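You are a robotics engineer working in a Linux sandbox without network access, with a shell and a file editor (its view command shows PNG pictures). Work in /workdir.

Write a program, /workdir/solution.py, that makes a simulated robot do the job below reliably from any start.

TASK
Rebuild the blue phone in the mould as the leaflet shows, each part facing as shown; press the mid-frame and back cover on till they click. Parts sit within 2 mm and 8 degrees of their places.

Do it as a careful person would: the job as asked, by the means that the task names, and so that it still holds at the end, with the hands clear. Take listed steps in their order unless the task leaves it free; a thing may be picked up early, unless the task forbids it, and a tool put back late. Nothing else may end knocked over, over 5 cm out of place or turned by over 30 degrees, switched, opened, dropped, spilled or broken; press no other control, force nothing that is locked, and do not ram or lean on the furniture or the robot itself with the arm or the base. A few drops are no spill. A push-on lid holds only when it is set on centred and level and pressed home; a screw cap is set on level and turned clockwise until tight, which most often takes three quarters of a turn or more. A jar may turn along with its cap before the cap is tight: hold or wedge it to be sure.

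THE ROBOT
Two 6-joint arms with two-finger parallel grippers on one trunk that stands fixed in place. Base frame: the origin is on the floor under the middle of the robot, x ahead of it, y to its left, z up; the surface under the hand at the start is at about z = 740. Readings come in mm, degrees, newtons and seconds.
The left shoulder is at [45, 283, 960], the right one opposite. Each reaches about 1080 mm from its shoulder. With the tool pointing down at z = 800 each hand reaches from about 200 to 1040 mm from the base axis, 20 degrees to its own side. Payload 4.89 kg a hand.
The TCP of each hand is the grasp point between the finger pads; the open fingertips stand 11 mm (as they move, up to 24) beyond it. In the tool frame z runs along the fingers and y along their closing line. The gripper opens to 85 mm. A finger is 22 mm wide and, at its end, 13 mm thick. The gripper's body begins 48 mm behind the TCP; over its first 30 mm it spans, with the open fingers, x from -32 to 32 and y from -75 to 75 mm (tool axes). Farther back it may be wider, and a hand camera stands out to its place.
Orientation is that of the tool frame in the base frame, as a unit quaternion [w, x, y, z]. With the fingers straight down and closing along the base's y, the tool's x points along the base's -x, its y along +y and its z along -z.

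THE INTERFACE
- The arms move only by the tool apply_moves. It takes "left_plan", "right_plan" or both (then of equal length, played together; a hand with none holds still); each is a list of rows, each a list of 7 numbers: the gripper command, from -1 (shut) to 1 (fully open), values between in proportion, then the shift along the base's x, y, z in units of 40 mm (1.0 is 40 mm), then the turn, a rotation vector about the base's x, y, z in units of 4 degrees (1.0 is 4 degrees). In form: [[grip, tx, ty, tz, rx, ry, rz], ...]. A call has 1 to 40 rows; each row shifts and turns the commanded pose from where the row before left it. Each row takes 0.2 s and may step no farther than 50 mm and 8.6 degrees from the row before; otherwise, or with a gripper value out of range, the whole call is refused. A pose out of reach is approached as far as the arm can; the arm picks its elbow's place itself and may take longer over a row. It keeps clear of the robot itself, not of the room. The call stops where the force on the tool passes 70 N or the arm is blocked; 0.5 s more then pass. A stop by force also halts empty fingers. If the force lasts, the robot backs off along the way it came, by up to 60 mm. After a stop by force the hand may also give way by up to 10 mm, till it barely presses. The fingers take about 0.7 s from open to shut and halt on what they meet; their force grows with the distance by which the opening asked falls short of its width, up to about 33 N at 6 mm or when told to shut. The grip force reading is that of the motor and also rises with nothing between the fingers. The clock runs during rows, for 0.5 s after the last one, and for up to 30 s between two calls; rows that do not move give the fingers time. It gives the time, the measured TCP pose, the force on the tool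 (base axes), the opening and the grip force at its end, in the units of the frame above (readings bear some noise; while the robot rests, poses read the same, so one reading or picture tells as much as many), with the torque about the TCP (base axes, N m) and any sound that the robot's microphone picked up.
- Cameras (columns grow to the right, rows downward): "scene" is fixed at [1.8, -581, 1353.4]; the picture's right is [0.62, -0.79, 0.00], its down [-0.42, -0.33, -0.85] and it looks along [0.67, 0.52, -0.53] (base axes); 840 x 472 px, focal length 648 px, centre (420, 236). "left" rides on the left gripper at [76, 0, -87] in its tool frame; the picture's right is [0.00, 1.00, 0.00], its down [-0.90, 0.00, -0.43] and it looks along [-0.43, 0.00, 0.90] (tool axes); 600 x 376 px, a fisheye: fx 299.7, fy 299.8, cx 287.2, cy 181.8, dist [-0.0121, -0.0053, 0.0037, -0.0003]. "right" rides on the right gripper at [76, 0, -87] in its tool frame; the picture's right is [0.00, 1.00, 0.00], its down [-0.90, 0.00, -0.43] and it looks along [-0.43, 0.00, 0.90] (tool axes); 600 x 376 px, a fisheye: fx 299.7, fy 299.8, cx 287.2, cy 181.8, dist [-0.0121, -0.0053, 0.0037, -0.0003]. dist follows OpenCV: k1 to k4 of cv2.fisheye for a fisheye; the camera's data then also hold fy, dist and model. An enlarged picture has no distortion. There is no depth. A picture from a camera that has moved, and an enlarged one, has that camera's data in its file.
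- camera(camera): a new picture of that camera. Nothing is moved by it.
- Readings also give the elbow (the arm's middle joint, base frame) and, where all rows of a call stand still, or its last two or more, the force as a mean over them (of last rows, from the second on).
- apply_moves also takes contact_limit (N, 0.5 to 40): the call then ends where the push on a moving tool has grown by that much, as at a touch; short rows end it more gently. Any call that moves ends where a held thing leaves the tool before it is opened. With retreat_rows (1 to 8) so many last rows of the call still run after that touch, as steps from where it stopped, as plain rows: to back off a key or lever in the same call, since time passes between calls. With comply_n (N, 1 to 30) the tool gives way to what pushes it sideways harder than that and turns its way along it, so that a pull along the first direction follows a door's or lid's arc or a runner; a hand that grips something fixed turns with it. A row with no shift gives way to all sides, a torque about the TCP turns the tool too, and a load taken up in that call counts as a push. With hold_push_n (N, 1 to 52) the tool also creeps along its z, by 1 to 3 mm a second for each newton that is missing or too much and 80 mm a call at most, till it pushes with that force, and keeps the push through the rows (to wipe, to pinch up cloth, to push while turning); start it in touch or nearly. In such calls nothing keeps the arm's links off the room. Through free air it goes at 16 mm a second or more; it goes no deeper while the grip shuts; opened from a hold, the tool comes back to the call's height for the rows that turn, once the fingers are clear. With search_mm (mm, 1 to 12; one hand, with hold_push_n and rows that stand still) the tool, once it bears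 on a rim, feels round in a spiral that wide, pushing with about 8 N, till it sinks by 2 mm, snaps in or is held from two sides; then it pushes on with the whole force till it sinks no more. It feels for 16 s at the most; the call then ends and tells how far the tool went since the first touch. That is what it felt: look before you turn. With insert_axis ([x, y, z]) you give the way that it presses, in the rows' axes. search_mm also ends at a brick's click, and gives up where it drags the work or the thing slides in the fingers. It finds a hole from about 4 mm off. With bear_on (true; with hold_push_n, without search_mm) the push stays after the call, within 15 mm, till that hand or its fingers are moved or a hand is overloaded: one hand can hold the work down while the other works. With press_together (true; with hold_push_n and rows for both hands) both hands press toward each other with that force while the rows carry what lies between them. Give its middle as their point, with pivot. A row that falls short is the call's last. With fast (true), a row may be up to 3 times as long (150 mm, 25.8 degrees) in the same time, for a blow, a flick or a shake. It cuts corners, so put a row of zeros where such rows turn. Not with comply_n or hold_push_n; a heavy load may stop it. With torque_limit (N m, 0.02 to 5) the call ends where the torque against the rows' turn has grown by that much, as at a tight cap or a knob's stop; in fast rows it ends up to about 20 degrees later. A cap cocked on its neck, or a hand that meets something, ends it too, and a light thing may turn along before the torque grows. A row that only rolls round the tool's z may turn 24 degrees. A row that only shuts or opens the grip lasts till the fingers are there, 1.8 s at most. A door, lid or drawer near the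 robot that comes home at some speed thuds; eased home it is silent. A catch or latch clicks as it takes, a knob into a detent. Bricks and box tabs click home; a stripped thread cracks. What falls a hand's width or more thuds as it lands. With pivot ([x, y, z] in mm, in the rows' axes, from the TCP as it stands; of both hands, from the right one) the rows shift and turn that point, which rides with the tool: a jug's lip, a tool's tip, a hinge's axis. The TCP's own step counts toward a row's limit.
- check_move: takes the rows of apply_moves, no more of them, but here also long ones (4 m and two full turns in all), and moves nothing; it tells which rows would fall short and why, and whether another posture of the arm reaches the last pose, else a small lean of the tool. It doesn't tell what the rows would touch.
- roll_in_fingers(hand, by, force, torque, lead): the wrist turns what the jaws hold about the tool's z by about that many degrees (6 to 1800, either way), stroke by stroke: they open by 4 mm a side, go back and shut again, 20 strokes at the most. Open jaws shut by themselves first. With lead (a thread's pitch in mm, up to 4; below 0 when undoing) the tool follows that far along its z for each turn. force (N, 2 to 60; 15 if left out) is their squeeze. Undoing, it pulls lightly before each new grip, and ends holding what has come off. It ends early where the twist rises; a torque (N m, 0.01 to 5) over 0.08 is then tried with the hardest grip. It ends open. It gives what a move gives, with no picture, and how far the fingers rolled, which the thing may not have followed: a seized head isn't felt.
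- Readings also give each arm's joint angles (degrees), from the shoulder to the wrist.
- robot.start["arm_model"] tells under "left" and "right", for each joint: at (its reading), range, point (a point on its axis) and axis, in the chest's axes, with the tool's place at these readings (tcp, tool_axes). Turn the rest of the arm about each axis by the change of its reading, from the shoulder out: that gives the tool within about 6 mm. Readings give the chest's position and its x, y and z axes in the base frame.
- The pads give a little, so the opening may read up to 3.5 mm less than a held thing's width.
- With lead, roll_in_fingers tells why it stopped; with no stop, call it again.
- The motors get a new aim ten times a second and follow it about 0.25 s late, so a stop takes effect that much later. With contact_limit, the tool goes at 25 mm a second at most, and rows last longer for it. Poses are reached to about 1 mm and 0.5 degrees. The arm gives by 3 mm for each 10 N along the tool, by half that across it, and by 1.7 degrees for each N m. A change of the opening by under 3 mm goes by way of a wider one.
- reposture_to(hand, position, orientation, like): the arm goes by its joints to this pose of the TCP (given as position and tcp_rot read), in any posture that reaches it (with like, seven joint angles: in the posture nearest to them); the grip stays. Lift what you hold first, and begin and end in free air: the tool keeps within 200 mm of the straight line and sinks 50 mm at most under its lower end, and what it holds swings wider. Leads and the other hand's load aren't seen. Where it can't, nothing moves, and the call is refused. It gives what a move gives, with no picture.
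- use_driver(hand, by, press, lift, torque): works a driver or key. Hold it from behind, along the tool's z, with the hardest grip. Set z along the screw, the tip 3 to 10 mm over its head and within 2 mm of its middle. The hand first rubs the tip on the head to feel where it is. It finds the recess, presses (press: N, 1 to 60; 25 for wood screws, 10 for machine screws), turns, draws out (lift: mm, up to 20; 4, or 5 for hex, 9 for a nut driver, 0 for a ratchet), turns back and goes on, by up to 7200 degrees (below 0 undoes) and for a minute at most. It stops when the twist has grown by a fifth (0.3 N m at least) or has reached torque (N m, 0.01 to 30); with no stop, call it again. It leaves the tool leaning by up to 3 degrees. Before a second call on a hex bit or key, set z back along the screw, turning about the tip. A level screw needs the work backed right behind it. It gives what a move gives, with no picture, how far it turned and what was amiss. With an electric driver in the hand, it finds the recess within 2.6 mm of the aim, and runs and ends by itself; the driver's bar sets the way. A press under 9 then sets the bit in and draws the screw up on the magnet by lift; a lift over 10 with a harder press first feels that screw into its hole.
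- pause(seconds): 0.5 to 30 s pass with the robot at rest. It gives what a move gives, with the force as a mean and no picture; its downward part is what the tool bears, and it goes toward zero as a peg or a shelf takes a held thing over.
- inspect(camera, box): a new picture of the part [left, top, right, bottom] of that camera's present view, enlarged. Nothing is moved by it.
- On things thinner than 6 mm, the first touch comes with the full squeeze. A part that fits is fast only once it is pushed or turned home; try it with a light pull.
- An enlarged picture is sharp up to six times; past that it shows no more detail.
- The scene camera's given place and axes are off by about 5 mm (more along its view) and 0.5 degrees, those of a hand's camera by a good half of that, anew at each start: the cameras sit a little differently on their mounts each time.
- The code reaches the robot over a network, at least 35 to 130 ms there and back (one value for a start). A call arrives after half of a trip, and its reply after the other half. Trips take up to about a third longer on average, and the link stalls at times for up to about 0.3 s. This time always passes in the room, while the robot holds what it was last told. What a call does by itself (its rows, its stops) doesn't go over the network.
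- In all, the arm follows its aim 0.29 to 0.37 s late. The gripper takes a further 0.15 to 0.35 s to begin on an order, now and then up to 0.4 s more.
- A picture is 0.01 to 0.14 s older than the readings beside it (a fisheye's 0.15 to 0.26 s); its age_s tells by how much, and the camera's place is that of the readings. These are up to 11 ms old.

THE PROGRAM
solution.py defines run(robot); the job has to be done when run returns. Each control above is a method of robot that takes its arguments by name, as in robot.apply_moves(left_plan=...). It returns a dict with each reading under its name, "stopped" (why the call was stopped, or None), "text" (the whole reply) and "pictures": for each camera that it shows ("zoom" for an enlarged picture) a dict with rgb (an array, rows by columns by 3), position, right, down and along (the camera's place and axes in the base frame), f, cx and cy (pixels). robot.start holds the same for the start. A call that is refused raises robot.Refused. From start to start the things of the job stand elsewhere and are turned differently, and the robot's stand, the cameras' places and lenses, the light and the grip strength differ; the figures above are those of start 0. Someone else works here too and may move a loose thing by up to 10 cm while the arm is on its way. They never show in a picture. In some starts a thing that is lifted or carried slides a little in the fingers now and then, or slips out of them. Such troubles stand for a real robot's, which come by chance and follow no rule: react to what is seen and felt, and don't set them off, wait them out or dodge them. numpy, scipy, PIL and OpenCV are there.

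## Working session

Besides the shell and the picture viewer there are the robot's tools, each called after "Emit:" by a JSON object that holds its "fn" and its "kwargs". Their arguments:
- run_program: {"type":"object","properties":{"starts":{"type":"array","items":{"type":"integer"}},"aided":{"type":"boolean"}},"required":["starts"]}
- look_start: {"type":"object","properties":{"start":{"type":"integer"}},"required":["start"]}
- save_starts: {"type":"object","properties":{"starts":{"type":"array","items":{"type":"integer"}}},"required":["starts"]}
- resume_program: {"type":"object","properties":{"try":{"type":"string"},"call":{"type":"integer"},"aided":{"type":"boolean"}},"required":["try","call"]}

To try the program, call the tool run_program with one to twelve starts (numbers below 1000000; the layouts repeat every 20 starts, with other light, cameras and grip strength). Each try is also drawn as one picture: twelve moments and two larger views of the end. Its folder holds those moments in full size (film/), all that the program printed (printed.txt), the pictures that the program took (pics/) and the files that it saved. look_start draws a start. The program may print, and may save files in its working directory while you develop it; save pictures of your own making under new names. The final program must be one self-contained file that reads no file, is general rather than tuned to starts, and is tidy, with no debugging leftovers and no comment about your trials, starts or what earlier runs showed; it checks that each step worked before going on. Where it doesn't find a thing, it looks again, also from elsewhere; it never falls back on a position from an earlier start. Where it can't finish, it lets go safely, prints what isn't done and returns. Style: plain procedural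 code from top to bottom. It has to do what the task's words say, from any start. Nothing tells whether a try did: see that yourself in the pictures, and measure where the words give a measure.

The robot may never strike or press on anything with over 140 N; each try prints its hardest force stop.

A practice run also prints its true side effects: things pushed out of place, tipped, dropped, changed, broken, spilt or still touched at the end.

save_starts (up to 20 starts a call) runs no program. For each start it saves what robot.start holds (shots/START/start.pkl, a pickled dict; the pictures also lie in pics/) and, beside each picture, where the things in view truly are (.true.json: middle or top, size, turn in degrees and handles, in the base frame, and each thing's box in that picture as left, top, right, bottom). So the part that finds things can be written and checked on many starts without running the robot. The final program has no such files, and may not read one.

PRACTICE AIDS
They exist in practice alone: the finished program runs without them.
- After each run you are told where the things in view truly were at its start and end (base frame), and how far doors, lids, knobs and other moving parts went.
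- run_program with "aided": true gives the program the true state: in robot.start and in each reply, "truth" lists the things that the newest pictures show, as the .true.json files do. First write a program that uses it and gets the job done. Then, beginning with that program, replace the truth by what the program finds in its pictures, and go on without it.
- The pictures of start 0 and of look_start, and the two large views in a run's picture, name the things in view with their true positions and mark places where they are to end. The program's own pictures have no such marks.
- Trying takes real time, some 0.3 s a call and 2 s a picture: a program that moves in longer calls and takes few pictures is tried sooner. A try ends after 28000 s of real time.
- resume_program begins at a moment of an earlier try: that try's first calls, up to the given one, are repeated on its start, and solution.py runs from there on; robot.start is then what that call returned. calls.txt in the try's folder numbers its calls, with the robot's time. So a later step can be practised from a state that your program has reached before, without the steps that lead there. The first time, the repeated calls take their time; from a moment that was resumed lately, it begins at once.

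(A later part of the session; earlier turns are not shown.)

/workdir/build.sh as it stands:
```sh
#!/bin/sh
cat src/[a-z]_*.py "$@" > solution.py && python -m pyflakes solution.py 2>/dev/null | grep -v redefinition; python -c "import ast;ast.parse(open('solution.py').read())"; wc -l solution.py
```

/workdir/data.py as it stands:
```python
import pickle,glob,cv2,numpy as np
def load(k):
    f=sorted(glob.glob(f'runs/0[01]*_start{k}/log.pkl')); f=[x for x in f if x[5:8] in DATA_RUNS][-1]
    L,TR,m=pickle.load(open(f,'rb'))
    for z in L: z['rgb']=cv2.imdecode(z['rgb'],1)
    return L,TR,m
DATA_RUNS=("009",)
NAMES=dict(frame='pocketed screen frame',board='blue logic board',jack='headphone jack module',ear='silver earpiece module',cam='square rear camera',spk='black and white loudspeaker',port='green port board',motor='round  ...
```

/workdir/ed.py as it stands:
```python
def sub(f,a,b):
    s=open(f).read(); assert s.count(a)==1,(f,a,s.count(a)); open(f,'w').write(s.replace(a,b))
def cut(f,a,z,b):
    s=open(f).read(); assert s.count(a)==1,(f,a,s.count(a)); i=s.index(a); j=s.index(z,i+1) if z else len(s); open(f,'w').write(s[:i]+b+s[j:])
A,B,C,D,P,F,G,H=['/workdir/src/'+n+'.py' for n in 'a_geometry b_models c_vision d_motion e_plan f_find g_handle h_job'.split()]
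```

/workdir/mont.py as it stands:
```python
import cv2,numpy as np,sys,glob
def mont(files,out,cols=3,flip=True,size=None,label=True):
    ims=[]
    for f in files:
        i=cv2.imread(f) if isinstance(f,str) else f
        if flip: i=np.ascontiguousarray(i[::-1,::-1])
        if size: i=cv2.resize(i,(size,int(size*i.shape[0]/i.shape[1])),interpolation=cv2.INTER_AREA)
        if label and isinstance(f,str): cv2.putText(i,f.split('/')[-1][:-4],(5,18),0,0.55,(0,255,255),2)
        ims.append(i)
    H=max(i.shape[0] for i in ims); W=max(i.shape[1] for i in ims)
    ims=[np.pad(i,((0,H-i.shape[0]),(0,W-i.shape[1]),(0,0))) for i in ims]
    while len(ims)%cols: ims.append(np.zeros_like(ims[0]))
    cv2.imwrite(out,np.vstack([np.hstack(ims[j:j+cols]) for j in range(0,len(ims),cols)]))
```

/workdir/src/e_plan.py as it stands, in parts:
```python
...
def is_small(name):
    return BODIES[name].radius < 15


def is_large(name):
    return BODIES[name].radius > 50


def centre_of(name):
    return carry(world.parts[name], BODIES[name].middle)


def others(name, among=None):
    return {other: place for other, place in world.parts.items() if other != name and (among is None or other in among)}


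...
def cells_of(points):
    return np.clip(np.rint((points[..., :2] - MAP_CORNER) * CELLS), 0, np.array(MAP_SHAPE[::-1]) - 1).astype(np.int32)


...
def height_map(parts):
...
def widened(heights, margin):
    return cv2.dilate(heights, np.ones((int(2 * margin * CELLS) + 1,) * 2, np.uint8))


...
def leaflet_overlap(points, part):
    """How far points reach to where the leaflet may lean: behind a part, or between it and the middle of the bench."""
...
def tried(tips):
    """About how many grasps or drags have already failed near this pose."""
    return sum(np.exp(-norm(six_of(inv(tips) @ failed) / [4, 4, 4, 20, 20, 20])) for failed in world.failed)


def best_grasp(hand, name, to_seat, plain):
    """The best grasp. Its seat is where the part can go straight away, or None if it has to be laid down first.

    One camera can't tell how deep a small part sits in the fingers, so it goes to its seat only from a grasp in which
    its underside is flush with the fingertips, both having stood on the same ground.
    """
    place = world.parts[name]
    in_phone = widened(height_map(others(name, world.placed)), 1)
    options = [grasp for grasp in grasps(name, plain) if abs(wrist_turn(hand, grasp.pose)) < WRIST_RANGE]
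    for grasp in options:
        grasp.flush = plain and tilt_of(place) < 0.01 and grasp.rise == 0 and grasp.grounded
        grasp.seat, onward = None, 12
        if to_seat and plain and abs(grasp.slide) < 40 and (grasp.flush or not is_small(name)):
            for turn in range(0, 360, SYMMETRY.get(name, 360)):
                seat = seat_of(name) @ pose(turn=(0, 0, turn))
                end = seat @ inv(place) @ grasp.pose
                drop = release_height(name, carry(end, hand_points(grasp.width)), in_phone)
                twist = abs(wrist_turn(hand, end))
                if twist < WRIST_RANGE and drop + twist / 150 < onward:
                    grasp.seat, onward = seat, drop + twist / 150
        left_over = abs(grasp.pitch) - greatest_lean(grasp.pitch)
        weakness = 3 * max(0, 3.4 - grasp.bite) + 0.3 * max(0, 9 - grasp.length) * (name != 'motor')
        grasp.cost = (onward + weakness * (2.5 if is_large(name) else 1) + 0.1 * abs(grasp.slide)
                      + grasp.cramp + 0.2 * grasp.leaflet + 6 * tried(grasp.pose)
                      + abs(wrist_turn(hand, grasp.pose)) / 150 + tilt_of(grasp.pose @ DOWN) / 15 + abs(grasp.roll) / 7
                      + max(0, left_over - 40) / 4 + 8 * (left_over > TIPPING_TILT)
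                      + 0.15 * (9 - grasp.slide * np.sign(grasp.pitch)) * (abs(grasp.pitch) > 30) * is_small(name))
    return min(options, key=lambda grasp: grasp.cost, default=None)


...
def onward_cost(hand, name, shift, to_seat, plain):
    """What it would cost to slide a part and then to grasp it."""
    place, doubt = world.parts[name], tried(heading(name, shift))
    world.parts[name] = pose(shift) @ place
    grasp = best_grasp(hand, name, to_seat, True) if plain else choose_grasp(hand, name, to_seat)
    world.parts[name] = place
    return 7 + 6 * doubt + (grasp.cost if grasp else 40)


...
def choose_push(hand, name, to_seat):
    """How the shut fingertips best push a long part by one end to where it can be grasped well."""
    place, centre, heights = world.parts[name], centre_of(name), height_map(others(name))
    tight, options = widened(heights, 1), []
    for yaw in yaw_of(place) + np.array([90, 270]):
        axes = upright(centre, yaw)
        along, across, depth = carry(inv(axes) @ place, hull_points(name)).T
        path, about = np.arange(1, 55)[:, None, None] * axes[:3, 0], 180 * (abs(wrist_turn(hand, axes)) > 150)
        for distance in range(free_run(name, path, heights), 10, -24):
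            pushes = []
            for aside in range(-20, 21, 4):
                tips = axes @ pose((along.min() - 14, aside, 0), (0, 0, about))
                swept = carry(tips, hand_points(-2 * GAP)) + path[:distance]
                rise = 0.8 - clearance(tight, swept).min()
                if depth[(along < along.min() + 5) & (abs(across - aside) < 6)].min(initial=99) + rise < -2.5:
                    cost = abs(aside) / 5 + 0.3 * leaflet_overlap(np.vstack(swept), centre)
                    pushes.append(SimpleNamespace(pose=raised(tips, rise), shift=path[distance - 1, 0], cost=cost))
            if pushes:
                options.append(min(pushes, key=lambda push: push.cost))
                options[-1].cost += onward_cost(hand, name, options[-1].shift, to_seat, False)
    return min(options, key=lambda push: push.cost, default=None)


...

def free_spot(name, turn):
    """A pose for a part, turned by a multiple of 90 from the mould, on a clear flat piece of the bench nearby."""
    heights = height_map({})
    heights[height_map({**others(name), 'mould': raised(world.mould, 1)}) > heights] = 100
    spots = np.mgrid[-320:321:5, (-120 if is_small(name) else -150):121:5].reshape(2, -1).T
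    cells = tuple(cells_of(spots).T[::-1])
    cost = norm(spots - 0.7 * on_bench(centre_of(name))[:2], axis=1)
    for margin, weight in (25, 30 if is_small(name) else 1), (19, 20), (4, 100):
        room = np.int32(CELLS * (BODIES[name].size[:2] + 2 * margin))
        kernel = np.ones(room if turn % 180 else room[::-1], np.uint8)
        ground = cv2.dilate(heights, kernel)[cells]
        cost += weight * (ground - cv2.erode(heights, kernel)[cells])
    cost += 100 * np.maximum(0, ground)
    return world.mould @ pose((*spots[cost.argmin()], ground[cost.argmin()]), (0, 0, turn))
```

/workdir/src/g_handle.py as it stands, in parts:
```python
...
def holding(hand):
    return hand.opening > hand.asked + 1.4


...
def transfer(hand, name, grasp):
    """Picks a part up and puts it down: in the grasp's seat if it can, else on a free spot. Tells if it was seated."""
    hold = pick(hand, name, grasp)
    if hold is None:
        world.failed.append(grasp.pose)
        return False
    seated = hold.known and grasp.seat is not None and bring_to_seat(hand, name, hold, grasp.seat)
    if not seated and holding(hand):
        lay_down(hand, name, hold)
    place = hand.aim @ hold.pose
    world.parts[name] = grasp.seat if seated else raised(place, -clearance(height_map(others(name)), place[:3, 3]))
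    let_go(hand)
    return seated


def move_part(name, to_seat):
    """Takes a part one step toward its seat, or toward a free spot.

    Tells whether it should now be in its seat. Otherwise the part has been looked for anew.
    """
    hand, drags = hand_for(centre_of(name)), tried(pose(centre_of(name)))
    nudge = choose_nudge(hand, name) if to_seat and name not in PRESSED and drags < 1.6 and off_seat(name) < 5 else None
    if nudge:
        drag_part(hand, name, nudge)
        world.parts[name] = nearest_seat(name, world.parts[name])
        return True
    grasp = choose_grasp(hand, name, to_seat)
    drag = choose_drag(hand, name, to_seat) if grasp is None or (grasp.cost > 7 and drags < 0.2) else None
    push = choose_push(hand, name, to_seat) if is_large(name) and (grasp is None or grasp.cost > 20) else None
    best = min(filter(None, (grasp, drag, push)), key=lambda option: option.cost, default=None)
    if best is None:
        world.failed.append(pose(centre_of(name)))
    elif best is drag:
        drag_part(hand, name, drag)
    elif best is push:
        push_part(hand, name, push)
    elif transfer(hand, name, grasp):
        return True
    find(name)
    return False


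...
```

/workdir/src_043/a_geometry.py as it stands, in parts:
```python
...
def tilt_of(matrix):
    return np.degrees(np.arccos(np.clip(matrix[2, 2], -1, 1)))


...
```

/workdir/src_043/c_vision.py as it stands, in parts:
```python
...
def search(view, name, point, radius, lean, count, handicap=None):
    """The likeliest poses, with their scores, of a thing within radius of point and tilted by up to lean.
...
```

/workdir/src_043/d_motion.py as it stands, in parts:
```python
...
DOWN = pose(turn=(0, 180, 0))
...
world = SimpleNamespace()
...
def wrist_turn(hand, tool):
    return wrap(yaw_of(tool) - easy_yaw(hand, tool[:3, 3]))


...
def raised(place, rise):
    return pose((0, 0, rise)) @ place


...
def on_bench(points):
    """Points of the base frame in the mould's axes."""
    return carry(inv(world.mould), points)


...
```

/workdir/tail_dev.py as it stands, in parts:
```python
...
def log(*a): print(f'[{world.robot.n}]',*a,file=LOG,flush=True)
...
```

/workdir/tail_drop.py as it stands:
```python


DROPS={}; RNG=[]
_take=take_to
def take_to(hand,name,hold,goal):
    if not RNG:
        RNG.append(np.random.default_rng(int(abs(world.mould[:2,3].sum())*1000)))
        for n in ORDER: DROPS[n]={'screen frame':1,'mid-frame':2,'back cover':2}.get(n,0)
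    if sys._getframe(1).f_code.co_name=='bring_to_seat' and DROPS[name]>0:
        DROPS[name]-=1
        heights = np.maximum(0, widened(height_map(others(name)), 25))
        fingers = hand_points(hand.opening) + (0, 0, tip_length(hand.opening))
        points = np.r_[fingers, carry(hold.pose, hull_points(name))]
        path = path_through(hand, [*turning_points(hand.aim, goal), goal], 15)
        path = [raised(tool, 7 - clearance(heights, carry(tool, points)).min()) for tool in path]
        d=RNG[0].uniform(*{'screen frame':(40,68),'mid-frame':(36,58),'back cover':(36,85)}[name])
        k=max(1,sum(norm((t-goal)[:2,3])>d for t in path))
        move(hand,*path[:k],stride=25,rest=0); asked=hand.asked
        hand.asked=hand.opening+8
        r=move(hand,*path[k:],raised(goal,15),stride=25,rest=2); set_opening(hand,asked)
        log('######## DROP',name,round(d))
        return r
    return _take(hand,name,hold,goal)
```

View /workdir/runs/044_start58/film.png

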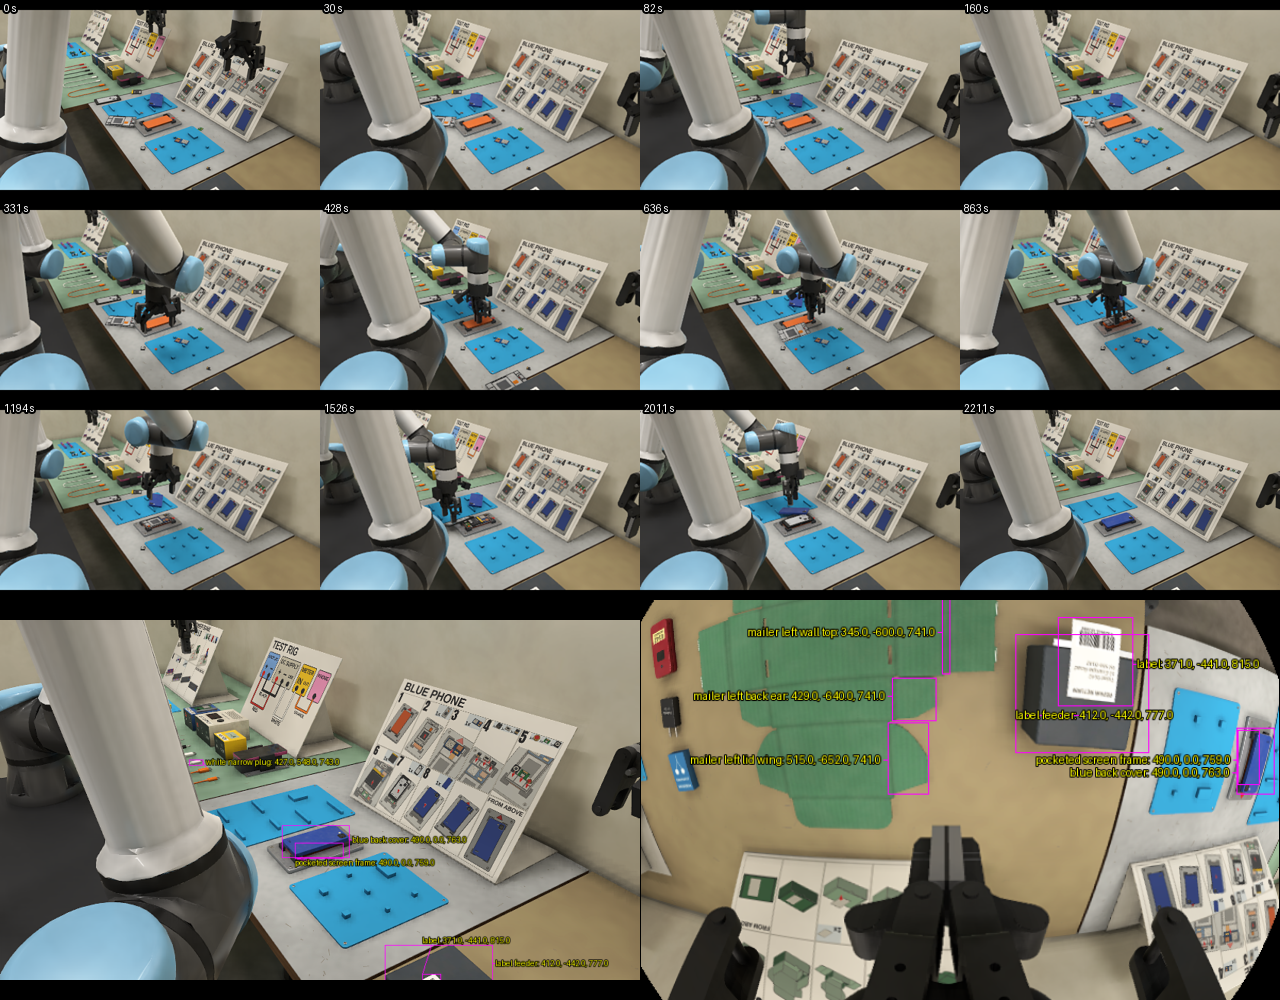

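```bash
cd /workdir; python - <<'E'
import re,glob,collections
S=collections.defaultdict(lambda:[0,0]); B=collections.defaultdict(lambda:[0,0]); rows=[]
for f in sorted(glob.glob('runs/04[234]_*/log.txt')):
    L=open(f).read().split('\n'); g=None
    for i,l in enumerate(L):
        if '==== move_part' in l: g=None; first=True
        m=re.search(r"choose_grasp \w+ (mid-frame|back cover|screen frame) \('(.*?)', '(\w+)', 'wrist (\S+) lean (\d+)",l)
        if m and first:
            t=m[2].split(); g=dict(zip(t[::2],map(float,t[1::2]))); g['n']=m[1]; g['lean']=int(m[5]); first=False
        m=re.search(r'\] pick (mid-frame|back cover|screen frame) (\S+)',l)
        if m and g:
            ok=m[2]!='None'
            # still held at lay-down/seat?
            for k in L[i+1:i+60]:
                if '==== move_part' in k: break
                if '] lay_down' in k and k.endswith('False'): ok=False
            rows.append((g,ok)); g=None
for key in ('n',):
  for n in ('screen frame','mid-frame','back cover'):
    S=collections.defaultdict(lambda:[0,0])
    for g,ok in rows:
        if g['n']==n: k=(abs(g['roll']),'weak' if g['bite']<3 else 'ok'); S[k][0]+=ok; S[k][1]+=1
    print(n,sorted((k,tuple(v)) for k,v in S.items()))
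for g,ok in rows:
    if g['n']=='mid-frame' and g['cost']>10: print(int(ok),' '.join(f'{k} {g[k]}' for k in 'pitch roll slide rise bite length cramp lean cost'.split()))
E
```

```text
screen frame [((0.0, 'ok'), (45, 46)), ((0.0, 'weak'), (2, 2)), ((8.0, 'ok'), (1, 2)), ((12.0, 'weak'), (0, 1)), ((16.0, 'weak'), (1, 1)), ((20.0, 'ok'), (5, 6)), ((24.0, 'weak'), (1, 1)), ((28.0, 'weak'), (1, 1))]
mid-frame [((0.0, 'ok'), (67, 67)), ((0.0, 'weak'), (4, 4)), ((4.0, 'ok'), (1, 1)), ((4.0, 'weak'), (3, 3)), ((8.0, 'ok'), (2, 2)), ((8.0, 'weak'), (0, 1)), ((12.0, 'ok'), (3, 3)), ((12.0, 'weak'), (3, 6)), ((16.0, 'ok'), (2, 2)), ((16.0, 'weak'), (16, 25)), ((20.0, 'ok'), (2, 2)), ((24.0, 'ok'), (6, 8)), ((24.0, 'weak'), (16, 24))]
back cover [((0.0, 'ok'), (103, 114)), ((0.0, 'weak'), (0, 1)), ((4.0, 'ok'), (3, 3)), ((8.0, 'ok'), (2, 2)), ((8.0, 'weak'), (5, 7)), ((12.0, 'ok'), (0, 1)), ((12.0, 'weak'), (1, 1)), ((16.0, 'ok'), (1, 1)), ((20.0, 'ok'), (1, 1)), ((20.0, 'weak'), (1, 2))]
1 pitch 0.0 roll 0.0 slide 0.0 rise 1.7 bite 4.2 length 18.9 cramp 0.0 lean 22 cost 13.7
1 pitch 0.0 roll 0.0 slide 0.0 rise 1.2 bite 4.7 length 18.9 cramp 0.0 lean 11 cost 12.9
1 pitch 0.0 roll 0.0 slide 0.0 rise 1.2 bite 4.7 length 18.9 cramp 0.0 lean 11 cost 12.9
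1 pitch 0.0 roll -4.0 slide 0.0 rise 4.2 bite 1.6 length 18.9 cramp 0.0 lean 17 cost 26.1
0 pitch 0.0 roll -12.0 slide 66.0 rise 4.7 bite 1.0 length 2.0 cramp 0.4 lean 13 cost 40.5
1 pitch 0.0 roll -16.0 slide 66.0 rise 4.2 bite 1.4 length 2.0 cramp 0.0 lean 8 cost 38.4
0 pitch 0.0 roll -16.0 slide 66.0 rise 4.2 bite 1.4 length 2.0 cramp 2.0 lean 8 cost 40.3
1 pitch 0.0 roll -16.0 slide 66.0 rise 4.2 bite 1.4 length 2.0 cramp 2.0 lean 7 cost 40.1
1 pitch 0.0 roll -16.0 slide 66.0 rise 2.7 bite 2.9 length 2.0 cramp 0.0 lean 7 cost 27.7
1 pitch 0.0 roll -16.0 slide 66.0 rise 2.7 bite 2.9 length 2.0 cramp 0.0 lean 7 cost 27.7
1 pitch 0.0 roll -16.0 slide 66.0 rise 4.2 bite 1.4 length 2.0 cramp 0.0 lean 7 cost 38.0
1 pitch 0.0 roll -12.0 slide 66.0 rise 2.7 bite 3.0 length 2.0 cramp 2.0 lean 8 cost 28.5
1 pitch 0.0 roll -4.0 slide 12.0 rise 2.7 bite 3.1 length 18.9 cramp 0.5 lean 16 cost 17.8
1 pitch 0.0 roll 0.0 slide 0.0 rise 1.2 bite 4.7 length 18.9 cramp 0.0 lean 13 cost 13.4
1 pitch 0.0 roll 0.0 slide 24.0 rise 2.7 bite 3.2 length 18.9 cramp 0.0 lean 17 cost 17.4
1 pitch 0.0 roll -4.0 slide -3.0 rise 3.2 bite 2.6 length 18.9 cramp 0.0 lean 18 cost 19.7
1 pitch 0.0 roll -4.0 slide -36.0 rise 3.2 bite 2.6 length 18.9 cramp 0.0 lean 18 cost 22.9
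1 pitch 0.0 roll -12.0 slide 66.0 rise 4.2 bite 1.5 length 2.0 cramp 0.5 lean 13 cost 37.1
0 pitch 0.0 roll -16.0 slide 66.0 rise 3.7 bite 1.9 length 2.0 cramp 2.0 lean 7 cost 35.9
0 pitch 0.0 roll 16.0 slide -66.0 rise 4.2 bite 1.4 length 2.0 cramp 2.0 lean 7 cost 40.3
1 pitch 0.0 roll -16.0 slide 66.0 rise 4.2 bite 1.4 length 2.0 cramp 0.0 lean 7 cost 41.0
0 pitch 0.0 roll -16.0 slide 66.0 rise 3.2 bite 2.4 length 2.0 cramp 0.0 lean 7 cost 35.0
0 pitch 0.0 roll 16.0 slide -66.0 rise 3.7 bite 1.9 length 2.0 cramp 0.0 lean 7 cost 38.2
0 pitch 0.0 roll -8.0 slide 60.0 rise 4.7 bite 1.1 length 8.0 cramp 0.0 lean 15 cost 38.1
0 pitch 0.0 roll 16.0 slide -66.0 rise 3.7 bite 1.9 length 2.0 cramp 2.0 lean 6 cost 45.6
0 pitch 0.0 roll -12.0 slide 66.0 rise 4.2 bite 1.5 length 2.0 cramp 1.2 lean 11 cost 44.4
1 pitch 0.0 roll -16.0 slide 66.0 rise 3.7 bite 1.9 length 2.0 cramp 0.0 lean 7 cost 42.7
1 pitch 0.0 roll 12.0 slide -66.0 rise 4.7 bite 1.0 length 2.0 cramp 0.0 lean 11 cost 49.7
1 pitch 0.0 roll 0.0 slide 0.0 rise 1.2 bite 4.7 length 18.9 cramp 0.0 lean 6 cost 12.9
1 pitch 0.0 roll -8.0 slide 24.0 rise 2.2 bite 3.6 length 18.9 cramp 0.0 lean 12 cost 16.9
1 pitch 0.0 roll 0.0 slide -30.0 rise 2.2 bite 3.7 length 18.9 cramp 0.0 lean 8 cost 15.7
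0 pitch 0.0 roll -16.0 slide 66.0 rise 4.7 bite 0.9 length 2.0 cramp 2.0 lean 9 cost 43.2
0 pitch 0.0 roll 12.0 slide -66.0 rise 4.7 bite 1.0 length 2.0 cramp 0.1 lean 13 cost 41.0
1 pitch -15.0 roll 0.0 slide 49.3 rise 7.2 bite 3.1 length 17.3 cramp 1.3 lean 28 cost 22.7
1 pitch 0.0 roll -16.0 slide 66.0 rise 4.2 bite 1.4 length 2.0 cramp 2.0 lean 9 cost 39.7
0 pitch 0.0 roll -16.0 slide 66.0 rise 4.7 bite 0.9 length 2.0 cramp 0.0 lean 9 cost 41.1
1 pitch 0.0 roll -16.0 slide 66.0 rise 4.7 bite 0.9 length 2.0 cramp 0.0 lean 8 cost 41.2
1 pitch 0.0 roll -16.0 slide 63.0 rise 4.7 bite 0.9 length 5.0 cramp 0.0 lean 8 cost 40.0
0 pitch 0.0 roll -16.0 slide 63.0 rise 4.7 bite 0.9 length 5.0 cramp 0.0 lean 8 cost 40.0
1 pitch 0.0 roll -16.0 slide 66.0 rise 4.2 bite 1.4 length 2.0 cramp 0.0 lean 8 cost 37.7
1 pitch 0.0 roll -16.0 slide 63.0 rise 4.7 bite 0.9 length 5.0 cramp 0.0 lean 8 cost 39.9
1 pitch 0.0 roll -16.0 slide 66.0 rise 4.7 bite 0.9 length 2.0 cramp 0.0 lean 8 cost 41.1
1 pitch 0.0 roll -16.0 slide 63.0 rise 4.2 bite 1.4 length 5.0 cramp 2.0 lean 7 cost 38.4
1 pitch 0.0 roll -16.0 slide 66.0 rise 4.2 bite 1.4 length 2.0 cramp 0.0 lean 7 cost 37.5
1 pitch 0.0 roll -12.0 slide 66.0 rise 4.2 bite 1.5 length 2.0 cramp 0.0 lean 7 cost 36.3
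1 pitch 0.0 roll -24.0 slide 54.0 rise 2.2 bite 3.4 length 11.9 cramp 0.0 lean 2 cost 21.3
1 pitch 0.0 roll -20.0 slide 54.0 rise 1.7 bite 4.0 length 11.9 cramp 0.0 lean 2 cost 20.7
0 pitch 0.0 roll -24.0 slide 54.0 rise 2.7 bite 2.9 length 11.9 cramp 0.0 lean 2 cost 25.0
1 pitch 0.0 roll 24.0 slide -57.0 rise 2.7 bite 2.9 length 8.9 cramp 0.0 lean 0 cost 26.0
1 pitch 0.0 roll 24.0 slide -54.0 rise 2.7 bite 2.9 length 11.9 cramp 0.0 lean 0 cost 25.6
0 pitch 0.0 roll 24.0 slide -57.0 rise 2.7 bite 2.9 length 8.9 cramp 0.0 lean 0 cost 26.0
1 pitch 0.0 roll 0.0 slide 0.0 rise 1.2 bite 4.7 length 19.0 cramp 0.0 lean 9 cost 13.0
1 pitch 0.0 roll -24.0 slide 48.0 rise 2.7 bite 2.9 length 17.9 cramp 0.0 lean 1 cost 24.8
0 pitch 0.0 roll -24.0 slide 48.0 rise 1.7 bite 3.9 length 17.9 cramp 0.0 lean 1 cost 20.9
0 pitch 0.0 roll 24.0 slide -51.0 rise 2.7 bite 2.9 length 14.9 cramp 0.0 lean 0 cost 25.7
0 pitch 0.0 roll 24.0 slide -51.0 rise 2.7 bite 2.9 length 14.9 cramp 0.0 lean 2 cost 25.8
1 pitch 0.0 roll -12.0 slide 45.0 rise 2.2 bite 3.5 length 19.0 cramp 0.0 lean 13 cost 19.4
1 pitch 0.0 roll -24.0 slide 48.0 rise 2.7 bite 2.9 length 17.9 cramp 0.0 lean 1 cost 24.3
1 pitch 0.0 roll -24.0 slide 48.0 rise 3.2 bite 2.4 length 17.9 cramp 0.0 lean 1 cost 28.0
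1 pitch 0.0 roll -24.0 slide 48.0 rise 2.7 bite 2.9 length 17.9 cramp 0.0 lean 0 cost 24.2
1 pitch 0.0 roll -24.0 slide 48.0 rise 3.2 bite 2.4 length 17.9 cramp 0.0 lean 1 cost 28.0
1 pitch 0.0 roll -24.0 slide 48.0 rise 2.7 bite 2.9 length 17.9 cramp 0.0 lean 1 cost 24.3
1 pitch 0.0 roll -24.0 slide 48.0 rise 2.7 bite 2.9 length 17.9 cramp 0.0 lean 1 cost 24.2
1 pitch 0.0 roll -24.0 slide 48.0 rise 3.2 bite 2.4 length 17.9 cramp 0.0 lean 1 cost 28.0
1 pitch 0.0 roll -24.0 slide 48.0 rise 2.7 bite 2.9 length 17.9 cramp 0.0 lean 1 cost 24.2
1 pitch 0.0 roll -24.0 slide 48.0 rise 3.2 bite 2.4 length 17.9 cramp 0.0 lean 1 cost 28.0
0 pitch 0.0 roll -24.0 slide 48.0 rise 2.7 bite 2.9 length 17.9 cramp 0.0 lean 1 cost 24.2
1 pitch 135.0 roll 0.0 slide 3.2 rise 9.2 bite 18.9 length 19.9 cramp 0.0 lean 45 cost 25.4
1 pitch -15.0 roll 0.0 slide 21.6 rise 7.7 bite 3.6 length 19.7 cramp 0.4 lean 26 cost 16.6
1 pitch 0.0 roll -24.0 slide 48.0 rise 2.2 bite 3.4 length 17.9 cramp 0.3 lean 1 cost 20.8
1 pitch 0.0 roll 0.0 slide 0.0 rise 3.2 bite 2.7 length 19.0 cramp 0.0 lean 20 cost 19.2
1 pitch 0.0 roll 16.0 slide -51.0 rise 2.7 bite 3.1 length 14.9 cramp 0.0 lean 6 cost 22.3
1 pitch 0.0 roll 16.0 slide -51.0 rise 2.2 bite 3.6 length 14.9 cramp 0.0 lean 6 cost 20.0
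1 pitch 0.0 roll 16.0 slide -51.0 rise 3.7 bite 2.1 length 14.9 cramp 0.0 lean 6 cost 29.8
1 pitch 0.0 roll 8.0 slide -54.0 rise 2.2 bite 3.7 length 11.9 cramp 0.0 lean 11 cost 19.4
1 pitch 0.0 roll -12.0 slide 0.0 rise 1.7 bite 4.0 length 19.0 cramp 0.0 lean 12 cost 14.9
1 pitch 0.0 roll 0.0 slide 12.0 rise 1.2 bite 4.7 length 19.0 cramp 0.0 lean 5 cost 13.6
1 pitch 0.0 roll 0.0 slide 0.0 rise 1.2 bite 4.7 length 19.0 cramp 0.0 lean 15 cost 13.1
1 pitch 0.0 roll 0.0 slide 0.0 rise 3.7 bite 2.2 length 19.0 cramp 0.0 lean 19 cost 23.0
1 pitch 0.0 roll 0.0 slide 15.0 rise 4.2 bite 1.7 length 19.0 cramp 0.0 lean 19 cost 28.6
1 pitch 0.0 roll 0.0 slide 0.0 rise 3.7 bite 2.2 length 19.0 cramp 0.0 lean 19 cost 23.0
0 pitch 0.0 roll -24.0 slide 51.0 rise 2.7 bite 2.9 length 14.9 cramp 0.0 lean 1 cost 24.7
1 pitch 0.0 roll -24.0 slide 6.0 rise 1.7 bite 3.6 length 19.0 cramp 0.3 lean 0 cost 16.7
1 pitch 0.0 roll -24.0 slide 6.0 rise 1.7 bite 3.6 length 19.0 cramp 0.3 lean 1 cost 16.7
0 pitch 0.0 roll -24.0 slide 48.0 rise 2.7 bite 2.9 length 17.9 cramp 0.0 lean 1 cost 24.4
1 pitch 0.0 roll -20.0 slide 63.0 rise 2.2 bite 3.5 length 2.9 cramp 0.0 lean 5 cost 26.3
1 pitch 0.0 roll -24.0 slide 48.0 rise 2.2 bite 3.4 length 17.9 cramp 0.4 lean 1 cost 21.0
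1 pitch 0.0 roll -24.0 slide 48.0 rise 2.7 bite 2.9 length 17.9 cramp 0.0 lean 1 cost 24.4
1 pitch 0.0 roll -24.0 slide 36.0 rise 2.7 bite 2.6 length 19.0 cramp 0.0 lean 1 cost 25.0
1 pitch 0.0 roll -24.0 slide 48.0 rise 2.7 bite 2.9 length 17.9 cramp 0.0 lean 1 cost 24.3
1 pitch 0.0 roll -24.0 slide 48.0 rise 2.7 bite 2.9 length 17.9 cramp 0.0 lean 0 cost 24.3
0 pitch 0.0 roll -24.0 slide 48.0 rise 2.7 bite 2.9 length 17.9 cramp 0.0 lean 2 cost 24.5
1 pitch 0.0 roll 0.0 slide 0.0 rise 1.2 bite 4.7 length 19.0 cramp 0.0 lean 9 cost 13.2
0 pitch 0.0 roll -24.0 slide 48.0 rise 2.2 bite 3.4 length 17.9 cramp 0.3 lean 1 cost 21.0
1 pitch 0.0 roll 24.0 slide -42.0 rise 1.7 bite 3.6 length 19.0 cramp 0.0 lean 1 cost 20.6
1 pitch 0.0 roll 0.0 slide 0.0 rise 1.2 bite 4.7 length 19.0 cramp 0.0 lean 10 cost 13.0
```

```bash
cd /workdir; cat > gstat.py <<'E'
import re,glob,collections,sys
rows=[]
for f in sorted(glob.glob(f'runs/{sys.argv[1]}_*/log.txt')):
    L=open(f).read().split('\n'); g=None
    for i,l in enumerate(L):
        if '==== move_part' in l: g=None; first=True
        m=re.search(r"choose_grasp \w+ (mid-frame|back cover|screen frame) \('(.*?)', '(\w+)', 'wrist (\S+) lean (\d+)",l)
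        if m and first:
            t=m[2].split(); g=dict(zip(t[::2],map(float,t[1::2]))); g['n']=m[1]; g['lean']=int(m[5]); first=False
        m=re.search(r'\] pick (mid-frame|back cover|screen frame) (\S+)',l)
        if m and g:
            ok=False
            for k in L[i+1:i+90]:
                if '==== move_part' in k: break
                if ('] lay_down' in k and k.endswith('True')) or 'DROP' in k or '] bring_to_seat' in k: ok=True
            rows.append((g,ok,m[2]!='None')); g=None
for n in ('screen frame','mid-frame','back cover'):
    S=collections.defaultdict(lambda:[0,0,0])
    for g,ok,got in rows:
        if g['n']==n: k=(int(abs(g['roll'])),'weak' if g['bite']<3 else 'ok','end' if abs(g['slide'])>40 else 'mid'); S[k][0]+=ok; S[k][1]+=got; S[k][2]+=1
    print(n)
    for k,v in sorted(S.items()): print('  ',k,'carried/gripped/tried',v)
E
python gstat.py '04[234]'
```

```text
screen frame
   (0, 'ok', 'end') carried/gripped/tried [1, 2, 2]
   (0, 'ok', 'mid') carried/gripped/tried [44, 44, 44]
   (0, 'weak', 'mid') carried/gripped/tried [2, 2, 2]
   (8, 'ok', 'end') carried/gripped/tried [1, 2, 2]
   (12, 'weak', 'end') carried/gripped/tried [0, 1, 1]
   (16, 'weak', 'end') carried/gripped/tried [0, 1, 1]
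   (20, 'ok', 'end') carried/gripped/tried [2, 5, 6]
   (24, 'weak', 'mid') carried/gripped/tried [0, 1, 1]
   (28, 'weak', 'end') carried/gripped/tried [0, 1, 1]
mid-frame
   (0, 'ok', 'end') carried/gripped/tried [1, 1, 1]
   (0, 'ok', 'mid') carried/gripped/tried [65, 66, 66]
   (0, 'weak', 'mid') carried/gripped/tried [0, 4, 4]
   (4, 'ok', 'mid') carried/gripped/tried [1, 1, 1]
   (4, 'weak', 'mid') carried/gripped/tried [2, 3, 3]
   (8, 'ok', 'end') carried/gripped/tried [1, 1, 1]
   (8, 'ok', 'mid') carried/gripped/tried [1, 1, 1]
   (8, 'weak', 'end') carried/gripped/tried [0, 0, 1]
   (12, 'ok', 'end') carried/gripped/tried [2, 2, 2]
   (12, 'ok', 'mid') carried/gripped/tried [1, 1, 1]
   (12, 'weak', 'end') carried/gripped/tried [1, 3, 6]
   (16, 'ok', 'end') carried/gripped/tried [0, 2, 2]
   (16, 'weak', 'end') carried/gripped/tried [0, 19, 25]
   (20, 'ok', 'end') carried/gripped/tried [1, 2, 2]
   (24, 'ok', 'end') carried/gripped/tried [2, 4, 6]
   (24, 'ok', 'mid') carried/gripped/tried [1, 2, 2]
   (24, 'weak', 'end') carried/gripped/tried [0, 17, 23]
   (24, 'weak', 'mid') carried/gripped/tried [0, 1, 1]
back cover
   (0, 'ok', 'end') carried/gripped/tried [0, 1, 4]
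   (0, 'ok', 'mid') carried/gripped/tried [103, 106, 110]
   (0, 'weak', 'end') carried/gripped/tried [0, 0, 1]
   (4, 'ok', 'mid') carried/gripped/tried [2, 3, 3]
   (8, 'ok', 'end') carried/gripped/tried [1, 1, 1]
   (8, 'ok', 'mid') carried/gripped/tried [1, 1, 1]
   (8, 'weak', 'mid') carried/gripped/tried [0, 6, 7]
   (12, 'ok', 'mid') carried/gripped/tried [0, 0, 1]
   (12, 'weak', 'mid') carried/gripped/tried [1, 1, 1]
   (16, 'ok', 'mid') carried/gripped/tried [1, 1, 1]
   (20, 'ok', 'end') carried/gripped/tried [1, 1, 1]
   (20, 'weak', 'end') carried/gripped/tried [1, 1, 2]
```

```bash
cd /workdir; cp -r src src_044; python - <<'E'
from ed import *
sub(P,"""        weakness = 3 * max(0, 3.4 - grasp.bite) + 0.3 * max(0, 9 - grasp.length) * (name != 'motor')
        grasp.cost = (onward + weakness * (2.5 if is_large(name) else 1) + 0.1 * abs(grasp.slide)
                      + grasp.cramp + 0.2 * grasp.leaflet + 6 * tried(grasp.pose)
                      + abs(wrist_turn(hand, grasp.pose)) / 150 + tilt_of(grasp.pose @ DOWN) / 15 + abs(grasp.roll) / 7
""","""        weakness = 3 * max(0, 3.4 - grasp.bite) + 0.3 * max(0, 9 - grasp.length) * (name != 'motor')
        if is_large(name):
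            weakness = 2.5 * weakness + 12 * (grasp.bite < 3)
        grasp.cost = (onward + weakness + 0.1 * abs(grasp.slide) + grasp.cramp + 0.2 * grasp.leaflet
                      + 6 * tried(grasp.pose) + abs(wrist_turn(hand, grasp.pose)) / 150
                      + tilt_of(grasp.pose @ DOWN) / 15 + abs(grasp.roll) / 5
""")
sub(P,'''    """How the shut fingertips best push a long part by one end to where it can be grasped well."""
''','''    """How the shut fingertips best push a long part by one end to where it can be grasped well.

    The back cover isn't pushed, since its rim could hook the phone out of the mould.
    """
    if not is_large(name) or name == 'back cover':
        return None
''')
sub(G,"choose_push(hand, name, to_seat) if is_large(name) and (grasp is None or grasp.cost > 20) else None","choose_push(hand, name, to_seat) if grasp is None or grasp.cost > 20 else None")
sub(G,"""    if hold is None:
        world.failed.append(grasp.pose)
        return False
""","""    if hold is None or not holding(hand):
        world.failed.append(grasp.pose)
    if hold is None:
        return False
""")
sub(P,'''    """A pose for a part, turned by a multiple of 90 from the mould, on a clear flat piece of the bench nearby."""
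    heights = height_map({})
    heights[height_map({**others(name), 'mould': raised(world.mould, 1)}) > heights] = 100
    spots = np.mgrid[-320:321:5, (-120 if is_small(name) else -150):121:5].reshape(2, -1).T
    cells = tuple(cells_of(spots).T[::-1])
    cost = norm(spots - 0.7 * on_bench(centre_of(name))[:2], axis=1)
''','''    """A pose for a part, turned by a multiple of 90 from the mould, on a flat piece of bench with room for the hand."""
    spots = np.mgrid[-320:321:5, (-120 if is_small(name) else -150):121:5].reshape(2, -1).T
    heights, cells = height_map({}), tuple(cells_of(spots).T[::-1])
    cost = norm(spots - 0.7 * on_bench(centre_of(name))[:2], axis=1) + 500 * (widened(heights, 105)[cells] > 40)
    heights[height_map({**others(name), 'mould': raised(world.mould, 1)}) > heights] = 100
''')
E
awk 'length>120{print FILENAME": "FNR}' src/*.py; cat t39.py; cat dev.py | head -40
```

```text
from dev import *
import dev
def say(g): return 'None' if g is None else f'c{g.cost:.1f} b{g.bite:.1f} p{g.pitch} r{g.roll} s{g.slide:.0f} l{g.length:.0f}'
def sm(g,n): return 'None' if g is None else f'c{g.cost:.1f} {g.shift[:2].round()} at {(g.pose[:3,3]-centre_of(n)).round()}'
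_o=onward_cost
def oc(h,n,s,t,p):
    r=_o(h,n,s,t,p)
    if not p: print('        ',s[:2].round(),round(r,1))
    return r
dev.onward_cost=oc
for d,c in (('043_start47',538),('043_start47',587),('043_start42',598),('043_start58',512),('043_start54',633),('043_start42',148),('043_start42',202),('043_start45',626),('042_start51',471)):
    s=[s for s in pickle.load(open(f'runs/{d}/states.pkl','rb')) if s[0]==c][0]
    vars(world).update(pickle.loads(s[2])); n=s[1]; h=world.hand; world.failed=[]; t=time.time(); ts=n=='screen frame'
    print(d,c,n,on_bench(centre_of(n)).round(),'G',say(choose_grasp(h,n,ts)),'D',sm(choose_drag(h,n,ts),n)); print('   P',sm(choose_push(h,n,ts),n),f'{time.time()-t:.0f}s',flush=True)
import glob,sys,time,pickle
for f in sorted(glob.glob('/workdir/src/[a-z]_*.py')): exec(compile(open(f).read(),f,'exec'))
from data import load,NAMES
from mont import mont
np.set_printoptions(suppress=True,precision=2,linewidth=200)
KEY=dict(frame='screen frame',board='logic board',jack='jack',ear='earpiece',cam='camera',spk='speaker',port='port board',motor='motor',batt='battery',mid='mid-frame',cover='back cover',mould='mould')
def mkview(z,HE=np.eye(4)):
    C=np.eye(4); C[:3,:3]=Rotation.from_matrix(np.c_[z['right'],z['down'],z['along']]).as_matrix(); C[:3,3]=z['position']
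    rgb=z['rgb'].astype(np.float32)
    return SimpleNamespace(rgb=rgb,smooth=cv2.GaussianBlur(rgb,(0,0),.8),f=z['f'],centre=np.array([z['cx'],z['cy']])-.5,camera=C@HE,fingers=[],play=.6)
def overlay(view,items,crop=None,size=300,blockers=()):
    im=view.rgb[...,::-1].astype(np.uint8).copy(); k=2; im=cv2.resize(im,None,fx=k,fy=k,interpolation=cv2.INTER_CUBIC); c=None
    for name,P in items:
        seen=inv(view.camera)@P; b=BODIES[name]
        e=visible_edges(view,b,seen,[(o,inv(view.camera)@p) for o,p in [*blockers,*view.fingers]])
        uv=(pixels(view,carry(seen,e[0]))+.5)*k-.5
        for u in uv: cv2.circle(im,tuple(np.int32(np.clip(u,-1e4,1e4)*16)),24,(0,255,0) if c is None else (255,0,255),-1,cv2.LINE_AA,4)
        if c is None: m=carry(seen,b.middle); c=pixels(view,m)*k; r=int(view.f*k*(crop or b.radius*1.3+3)/m[2])
    if c is not None and crop!=0:
        im=cv2.getRectSubPix(im,(2*r,2*r),(float(c[0]),float(c[1])))
    return cv2.resize(im,(size,size*im.shape[0]//im.shape[1]),interpolation=cv2.INTER_AREA)
def label(im,s):
    for i,l in enumerate(s.split('\n')): cv2.putText(im,l,(3,14+15*i),0,.45,(0,0,0),3); cv2.putText(im,l,(3,14+15*i),0,.45,(0,255,255),1)
    return im
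def loadviews(d):
    out=[]
    for z in pickle.load(open(glob.glob(f'/workdir/runs/{d}*')[0]+'/views.pkl' if '/' not in d else d,'rb')):
        out.append(z)
    return out
def V(z):
    rgb=cv2.imdecode(z['png'],1).astype(np.float32)
    h=SimpleNamespace(aim=z['aim'],opening=z['opening'])
    return SimpleNamespace(rgb=rgb,smooth=cv2.GaussianBlur(rgb,(0,0),.8),f=z['f'],centre=z['centre'],camera=z['camera'],fingers=finger_bodies(h),play=.9)
def show(d,idx,cols=4,size=400,crop=0,out='v/a.png',dots=True):
    L=loadviews(d); ims=[]
    for i in idx:
        z=L[i]; im=overlay(V(z),z['fits'] if dots else [],crop=crop,size=size); ims.append(label(np.ascontiguousarray(im[::-1,::-1]),str(i)))
    mont(ims,out,cols,flip=False)
```

```bash
cd /workdir; cat > t40.py <<'E'
from dev import *
import dev,re
src=open('src_044/e_plan.py').read(); old=src[src.index('def free_spot'):].replace('def free_spot','def old_spot'); exec(old,vars(dev))
seen=set()
for d in sorted(glob.glob('runs/04[34]_*'))[::2]:
    S=pickle.load(open(d+'/states.pkl','rb'))
    for s in S:
        if (d,s[1]) in seen or s[1] not in ('screen frame','mid-frame','back cover','earpiece','battery'): continue
        seen.add((d,s[1])); vars(world).update(pickle.loads(s[2])); n=s[1]
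        r=[(on_bench(dev.old_spot(n,t)[:3,3]).round(),on_bench(free_spot(n,t)[:3,3]).round()) for t in (0,90)]
        if any((a!=b).any() for a,b in r): print(d[-11:],n,on_bench(centre_of(n)).round(),*r)
print(len(seen))
E
(python t40.py; python t39.py | grep -v '^        ') 2>&1 | cut -c1-220
```

```text
043_start43 back cover [-101.   25.    5.] (array([310.,  15.,  -9.]), array([255., -80.,  -6.])) (array([-145.,  -70.,   -6.]), array([-145.,  -70.,   -6.]))
043_start45 screen frame [-52. -98.  -0.] (array([310., -70.,  -9.]), array([310.,  90.,  -9.])) (array([ 150., -135.,   -9.]), array([ 150., -135.,   -9.]))
043_start45 mid-frame [-188. -119.    1.] (array([310., -85.,  -9.]), array([310.,  90.,  -9.])) (array([-160.,  -70.,   -6.]), array([-160.,  -70.,   -6.]))
043_start47 screen frame [ -96. -109.    4.] (array([-310.,  100.,   -9.]), array([-310.,  100.,   -9.])) (array([305.,  65.,  -6.]), array([270., -40.,  -6.]))
043_start50 screen frame [-63. -37.   0.] (array([310., -25.,  -9.]), array([310.,  90.,  -9.])) (array([ 145., -135.,   -9.]), array([ 145., -135.,   -9.]))
043_start54 battery [77. 22. -1.] (array([300.,  15.,  -9.]), array([300.,  90.,  -9.])) (array([  70., -135.,   -9.]), array([  70., -135.,   -9.]))
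044_start33 screen frame [ 108. -120.   -5.] (array([310., -35.,  -9.]), array([320.,  90.,  -9.])) (array([ 135., -135.,   -9.]), array([ 135., -135.,   -9.]))
044_start45 screen frame [-53. -98.  -0.] (array([310., -70.,  -9.]), array([310.,  90.,  -9.])) (array([ 150., -135.,   -9.]), array([ 150., -135.,   -9.]))
044_start45 mid-frame [-189. -119.    1.] (array([310., -85.,  -9.]), array([310.,  90.,  -9.])) (array([-160.,  -70.,   -6.]), array([-160.,  -70.,   -6.]))
044_start56 back cover [111. -74.   2.] (array([310., -50.,  -9.]), array([-310.,  115.,   -9.])) (array([ 135., -125.,   -6.]), array([ 135., -125.,   -6.]))
50
043_start47 538 mid-frame [-52.  -5.   5.] G None D c56.8 [18.  0.] at [0. 0. 8.]
   P c44.9 [54.  0.] at [-73.  -0.  -5.] 31s
043_start47 587 mid-frame [-51. -10.   5.] G None D c55.6 [18.  0.] at [0. 0. 7.]
   P c29.0 [-54.  -0.] at [73.  0. -4.] 30s
043_start42 598 mid-frame [-46. -11.   5.] G None D c56.8 [-18.  -0.] at [0. 0. 8.]
   P c44.7 [-54.  -2.] at [73.  3. -5.] 24s
043_start58 512 mid-frame [-48. -12.   5.] G None D c57.0 [-18.   0.] at [0. 0. 9.]
   P c47.8 [12.  1.] at [-73.  -0.  -4.] 24s
043_start54 633 mid-frame [-49. -12.   5.] G None D c57.1 [-18.   0.] at [0. 0. 9.]
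   P c47.0 [12.  1.] at [-73.  -5.   3.] 25s
043_start42 148 screen frame [-51. -33.   4.] G None D c44.5 [16. -9.] at [0. 0. 6.]
   P c47.0 [-54.   0.] at [73. -0. -3.] 30s
043_start42 202 screen frame [-49. -27.   4.] G None D c44.5 [18.  0.] at [0. 0. 6.]
   P c47.0 [24. -1.] at [-73.   4.  -3.] 27s
043_start45 626 back cover [-79.   6.   2.] G None D c22.3 [ 0. 18.] at [0. 0. 6.]
   P None 14s
042_start51 471 back cover [-46. -25.   9.] G c25.2 b3.2 p0 r-20 s58 l8 D c58.0 [18. -0.] at [ 0.  0. 10.]
   P None 16s
```

```bash
cd /workdir; python - <<'E'
from ed import *
sub(P,"    return 7 + 6 * doubt + (grasp.cost if grasp else 40)","    return 7 + 6 * doubt + (min(grasp.cost, 40) if grasp else 40)")
sub(P,"cost = abs(aside) / 5 + 0.3 * leaflet_overlap(np.vstack(swept), centre)","cost = abs(aside) / 5 - distance / 20 + 0.3 * leaflet_overlap(np.vstack(swept), centre)")
E
awk 'length>120{print FILENAME": "FNR}' src/*.py; python t39.py 2>&1 | cut -c1-220
```

```text
043_start47 538 mid-frame [-52.  -5.   5.] G None D c56.8 [18.  0.] at [0. 0. 8.]
         [-54.  -0.] 45.9
         [-30.  -0.] 47
         [54.  0.] 44.9
         [30.  0.] 47
   P c42.2 [54.  0.] at [-73.  -0.  -5.] 29s
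043_start47 587 mid-frame [-51. -10.   5.] G None D c55.6 [18.  0.] at [0. 0. 7.]
         [-54.  -0.] 29.0
         [-30.  -0.] 31.9
         [54.  0.] 45.6
         [30.  0.] 47
   P c26.3 [-54.  -0.] at [73.  0. -4.] 28s
043_start42 598 mid-frame [-46. -11.   5.] G None D c56.8 [-18.  -0.] at [0. 0. 8.]
         [-54.  -2.] 44.7
         [-30.  -1.] 47
         [11.  0.] 47
   P c42.0 [-54.  -2.] at [73.  3. -5.] 19s
043_start58 512 mid-frame [-48. -12.   5.] G None D c57.0 [-18.   0.] at [0. 0. 9.]
         [-54.  -3.] 47
         [-30.  -2.] 47
         [12.  1.] 47
   P c44.3 [-54.  -3.] at [73.  4. -4.] 18s
043_start54 633 mid-frame [-49. -12.   5.] G None D c57.1 [-18.   0.] at [0. 0. 9.]
         [-54.  -4.] 47
         [-30.  -2.] 47
         [12.  1.] 47
   P c44.3 [-54.  -4.] at [73.  5. -5.] 20s
043_start42 148 screen frame [-51. -33.   4.] G None D c44.5 [16. -9.] at [0. 0. 6.]
         [-54.   0.] 47
         [-30.   0.] 47
         [54. -0.] 47
         [30. -0.] 47
   P c44.3 [-54.   0.] at [73. -0. -3.] 27s
043_start42 202 screen frame [-49. -27.   4.] G None D c44.5 [18.  0.] at [0. 0. 6.]
         [-43.   2.] 47
         [-19.   1.] 47
         [24. -1.] 47
   P c45.8 [24. -1.] at [-73.   4.  -3.] 22s
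043_start45 626 back cover [-79.   6.   2.] G None D c22.3 [ 0. 18.] at [0. 0. 6.]
   P None 12s
042_start51 471 back cover [-46. -25.   9.] G c25.2 b3.2 p0 r-20 s58 l8 D c58.0 [18. -0.] at [ 0.  0. 10.]
   P None 16s
```

```bash
cd /workdir; sed -i "s/'mid-frame':2,'back cover':2}/'mid-frame':2,'back cover':1}/" tail_drop.py; ./build.sh && cp solution.py cand_045.py; cp -r src src_045; ./build.sh tail_dev.py tail_drop.py
```

```text
1545 solution.py
1648 solution.py
```

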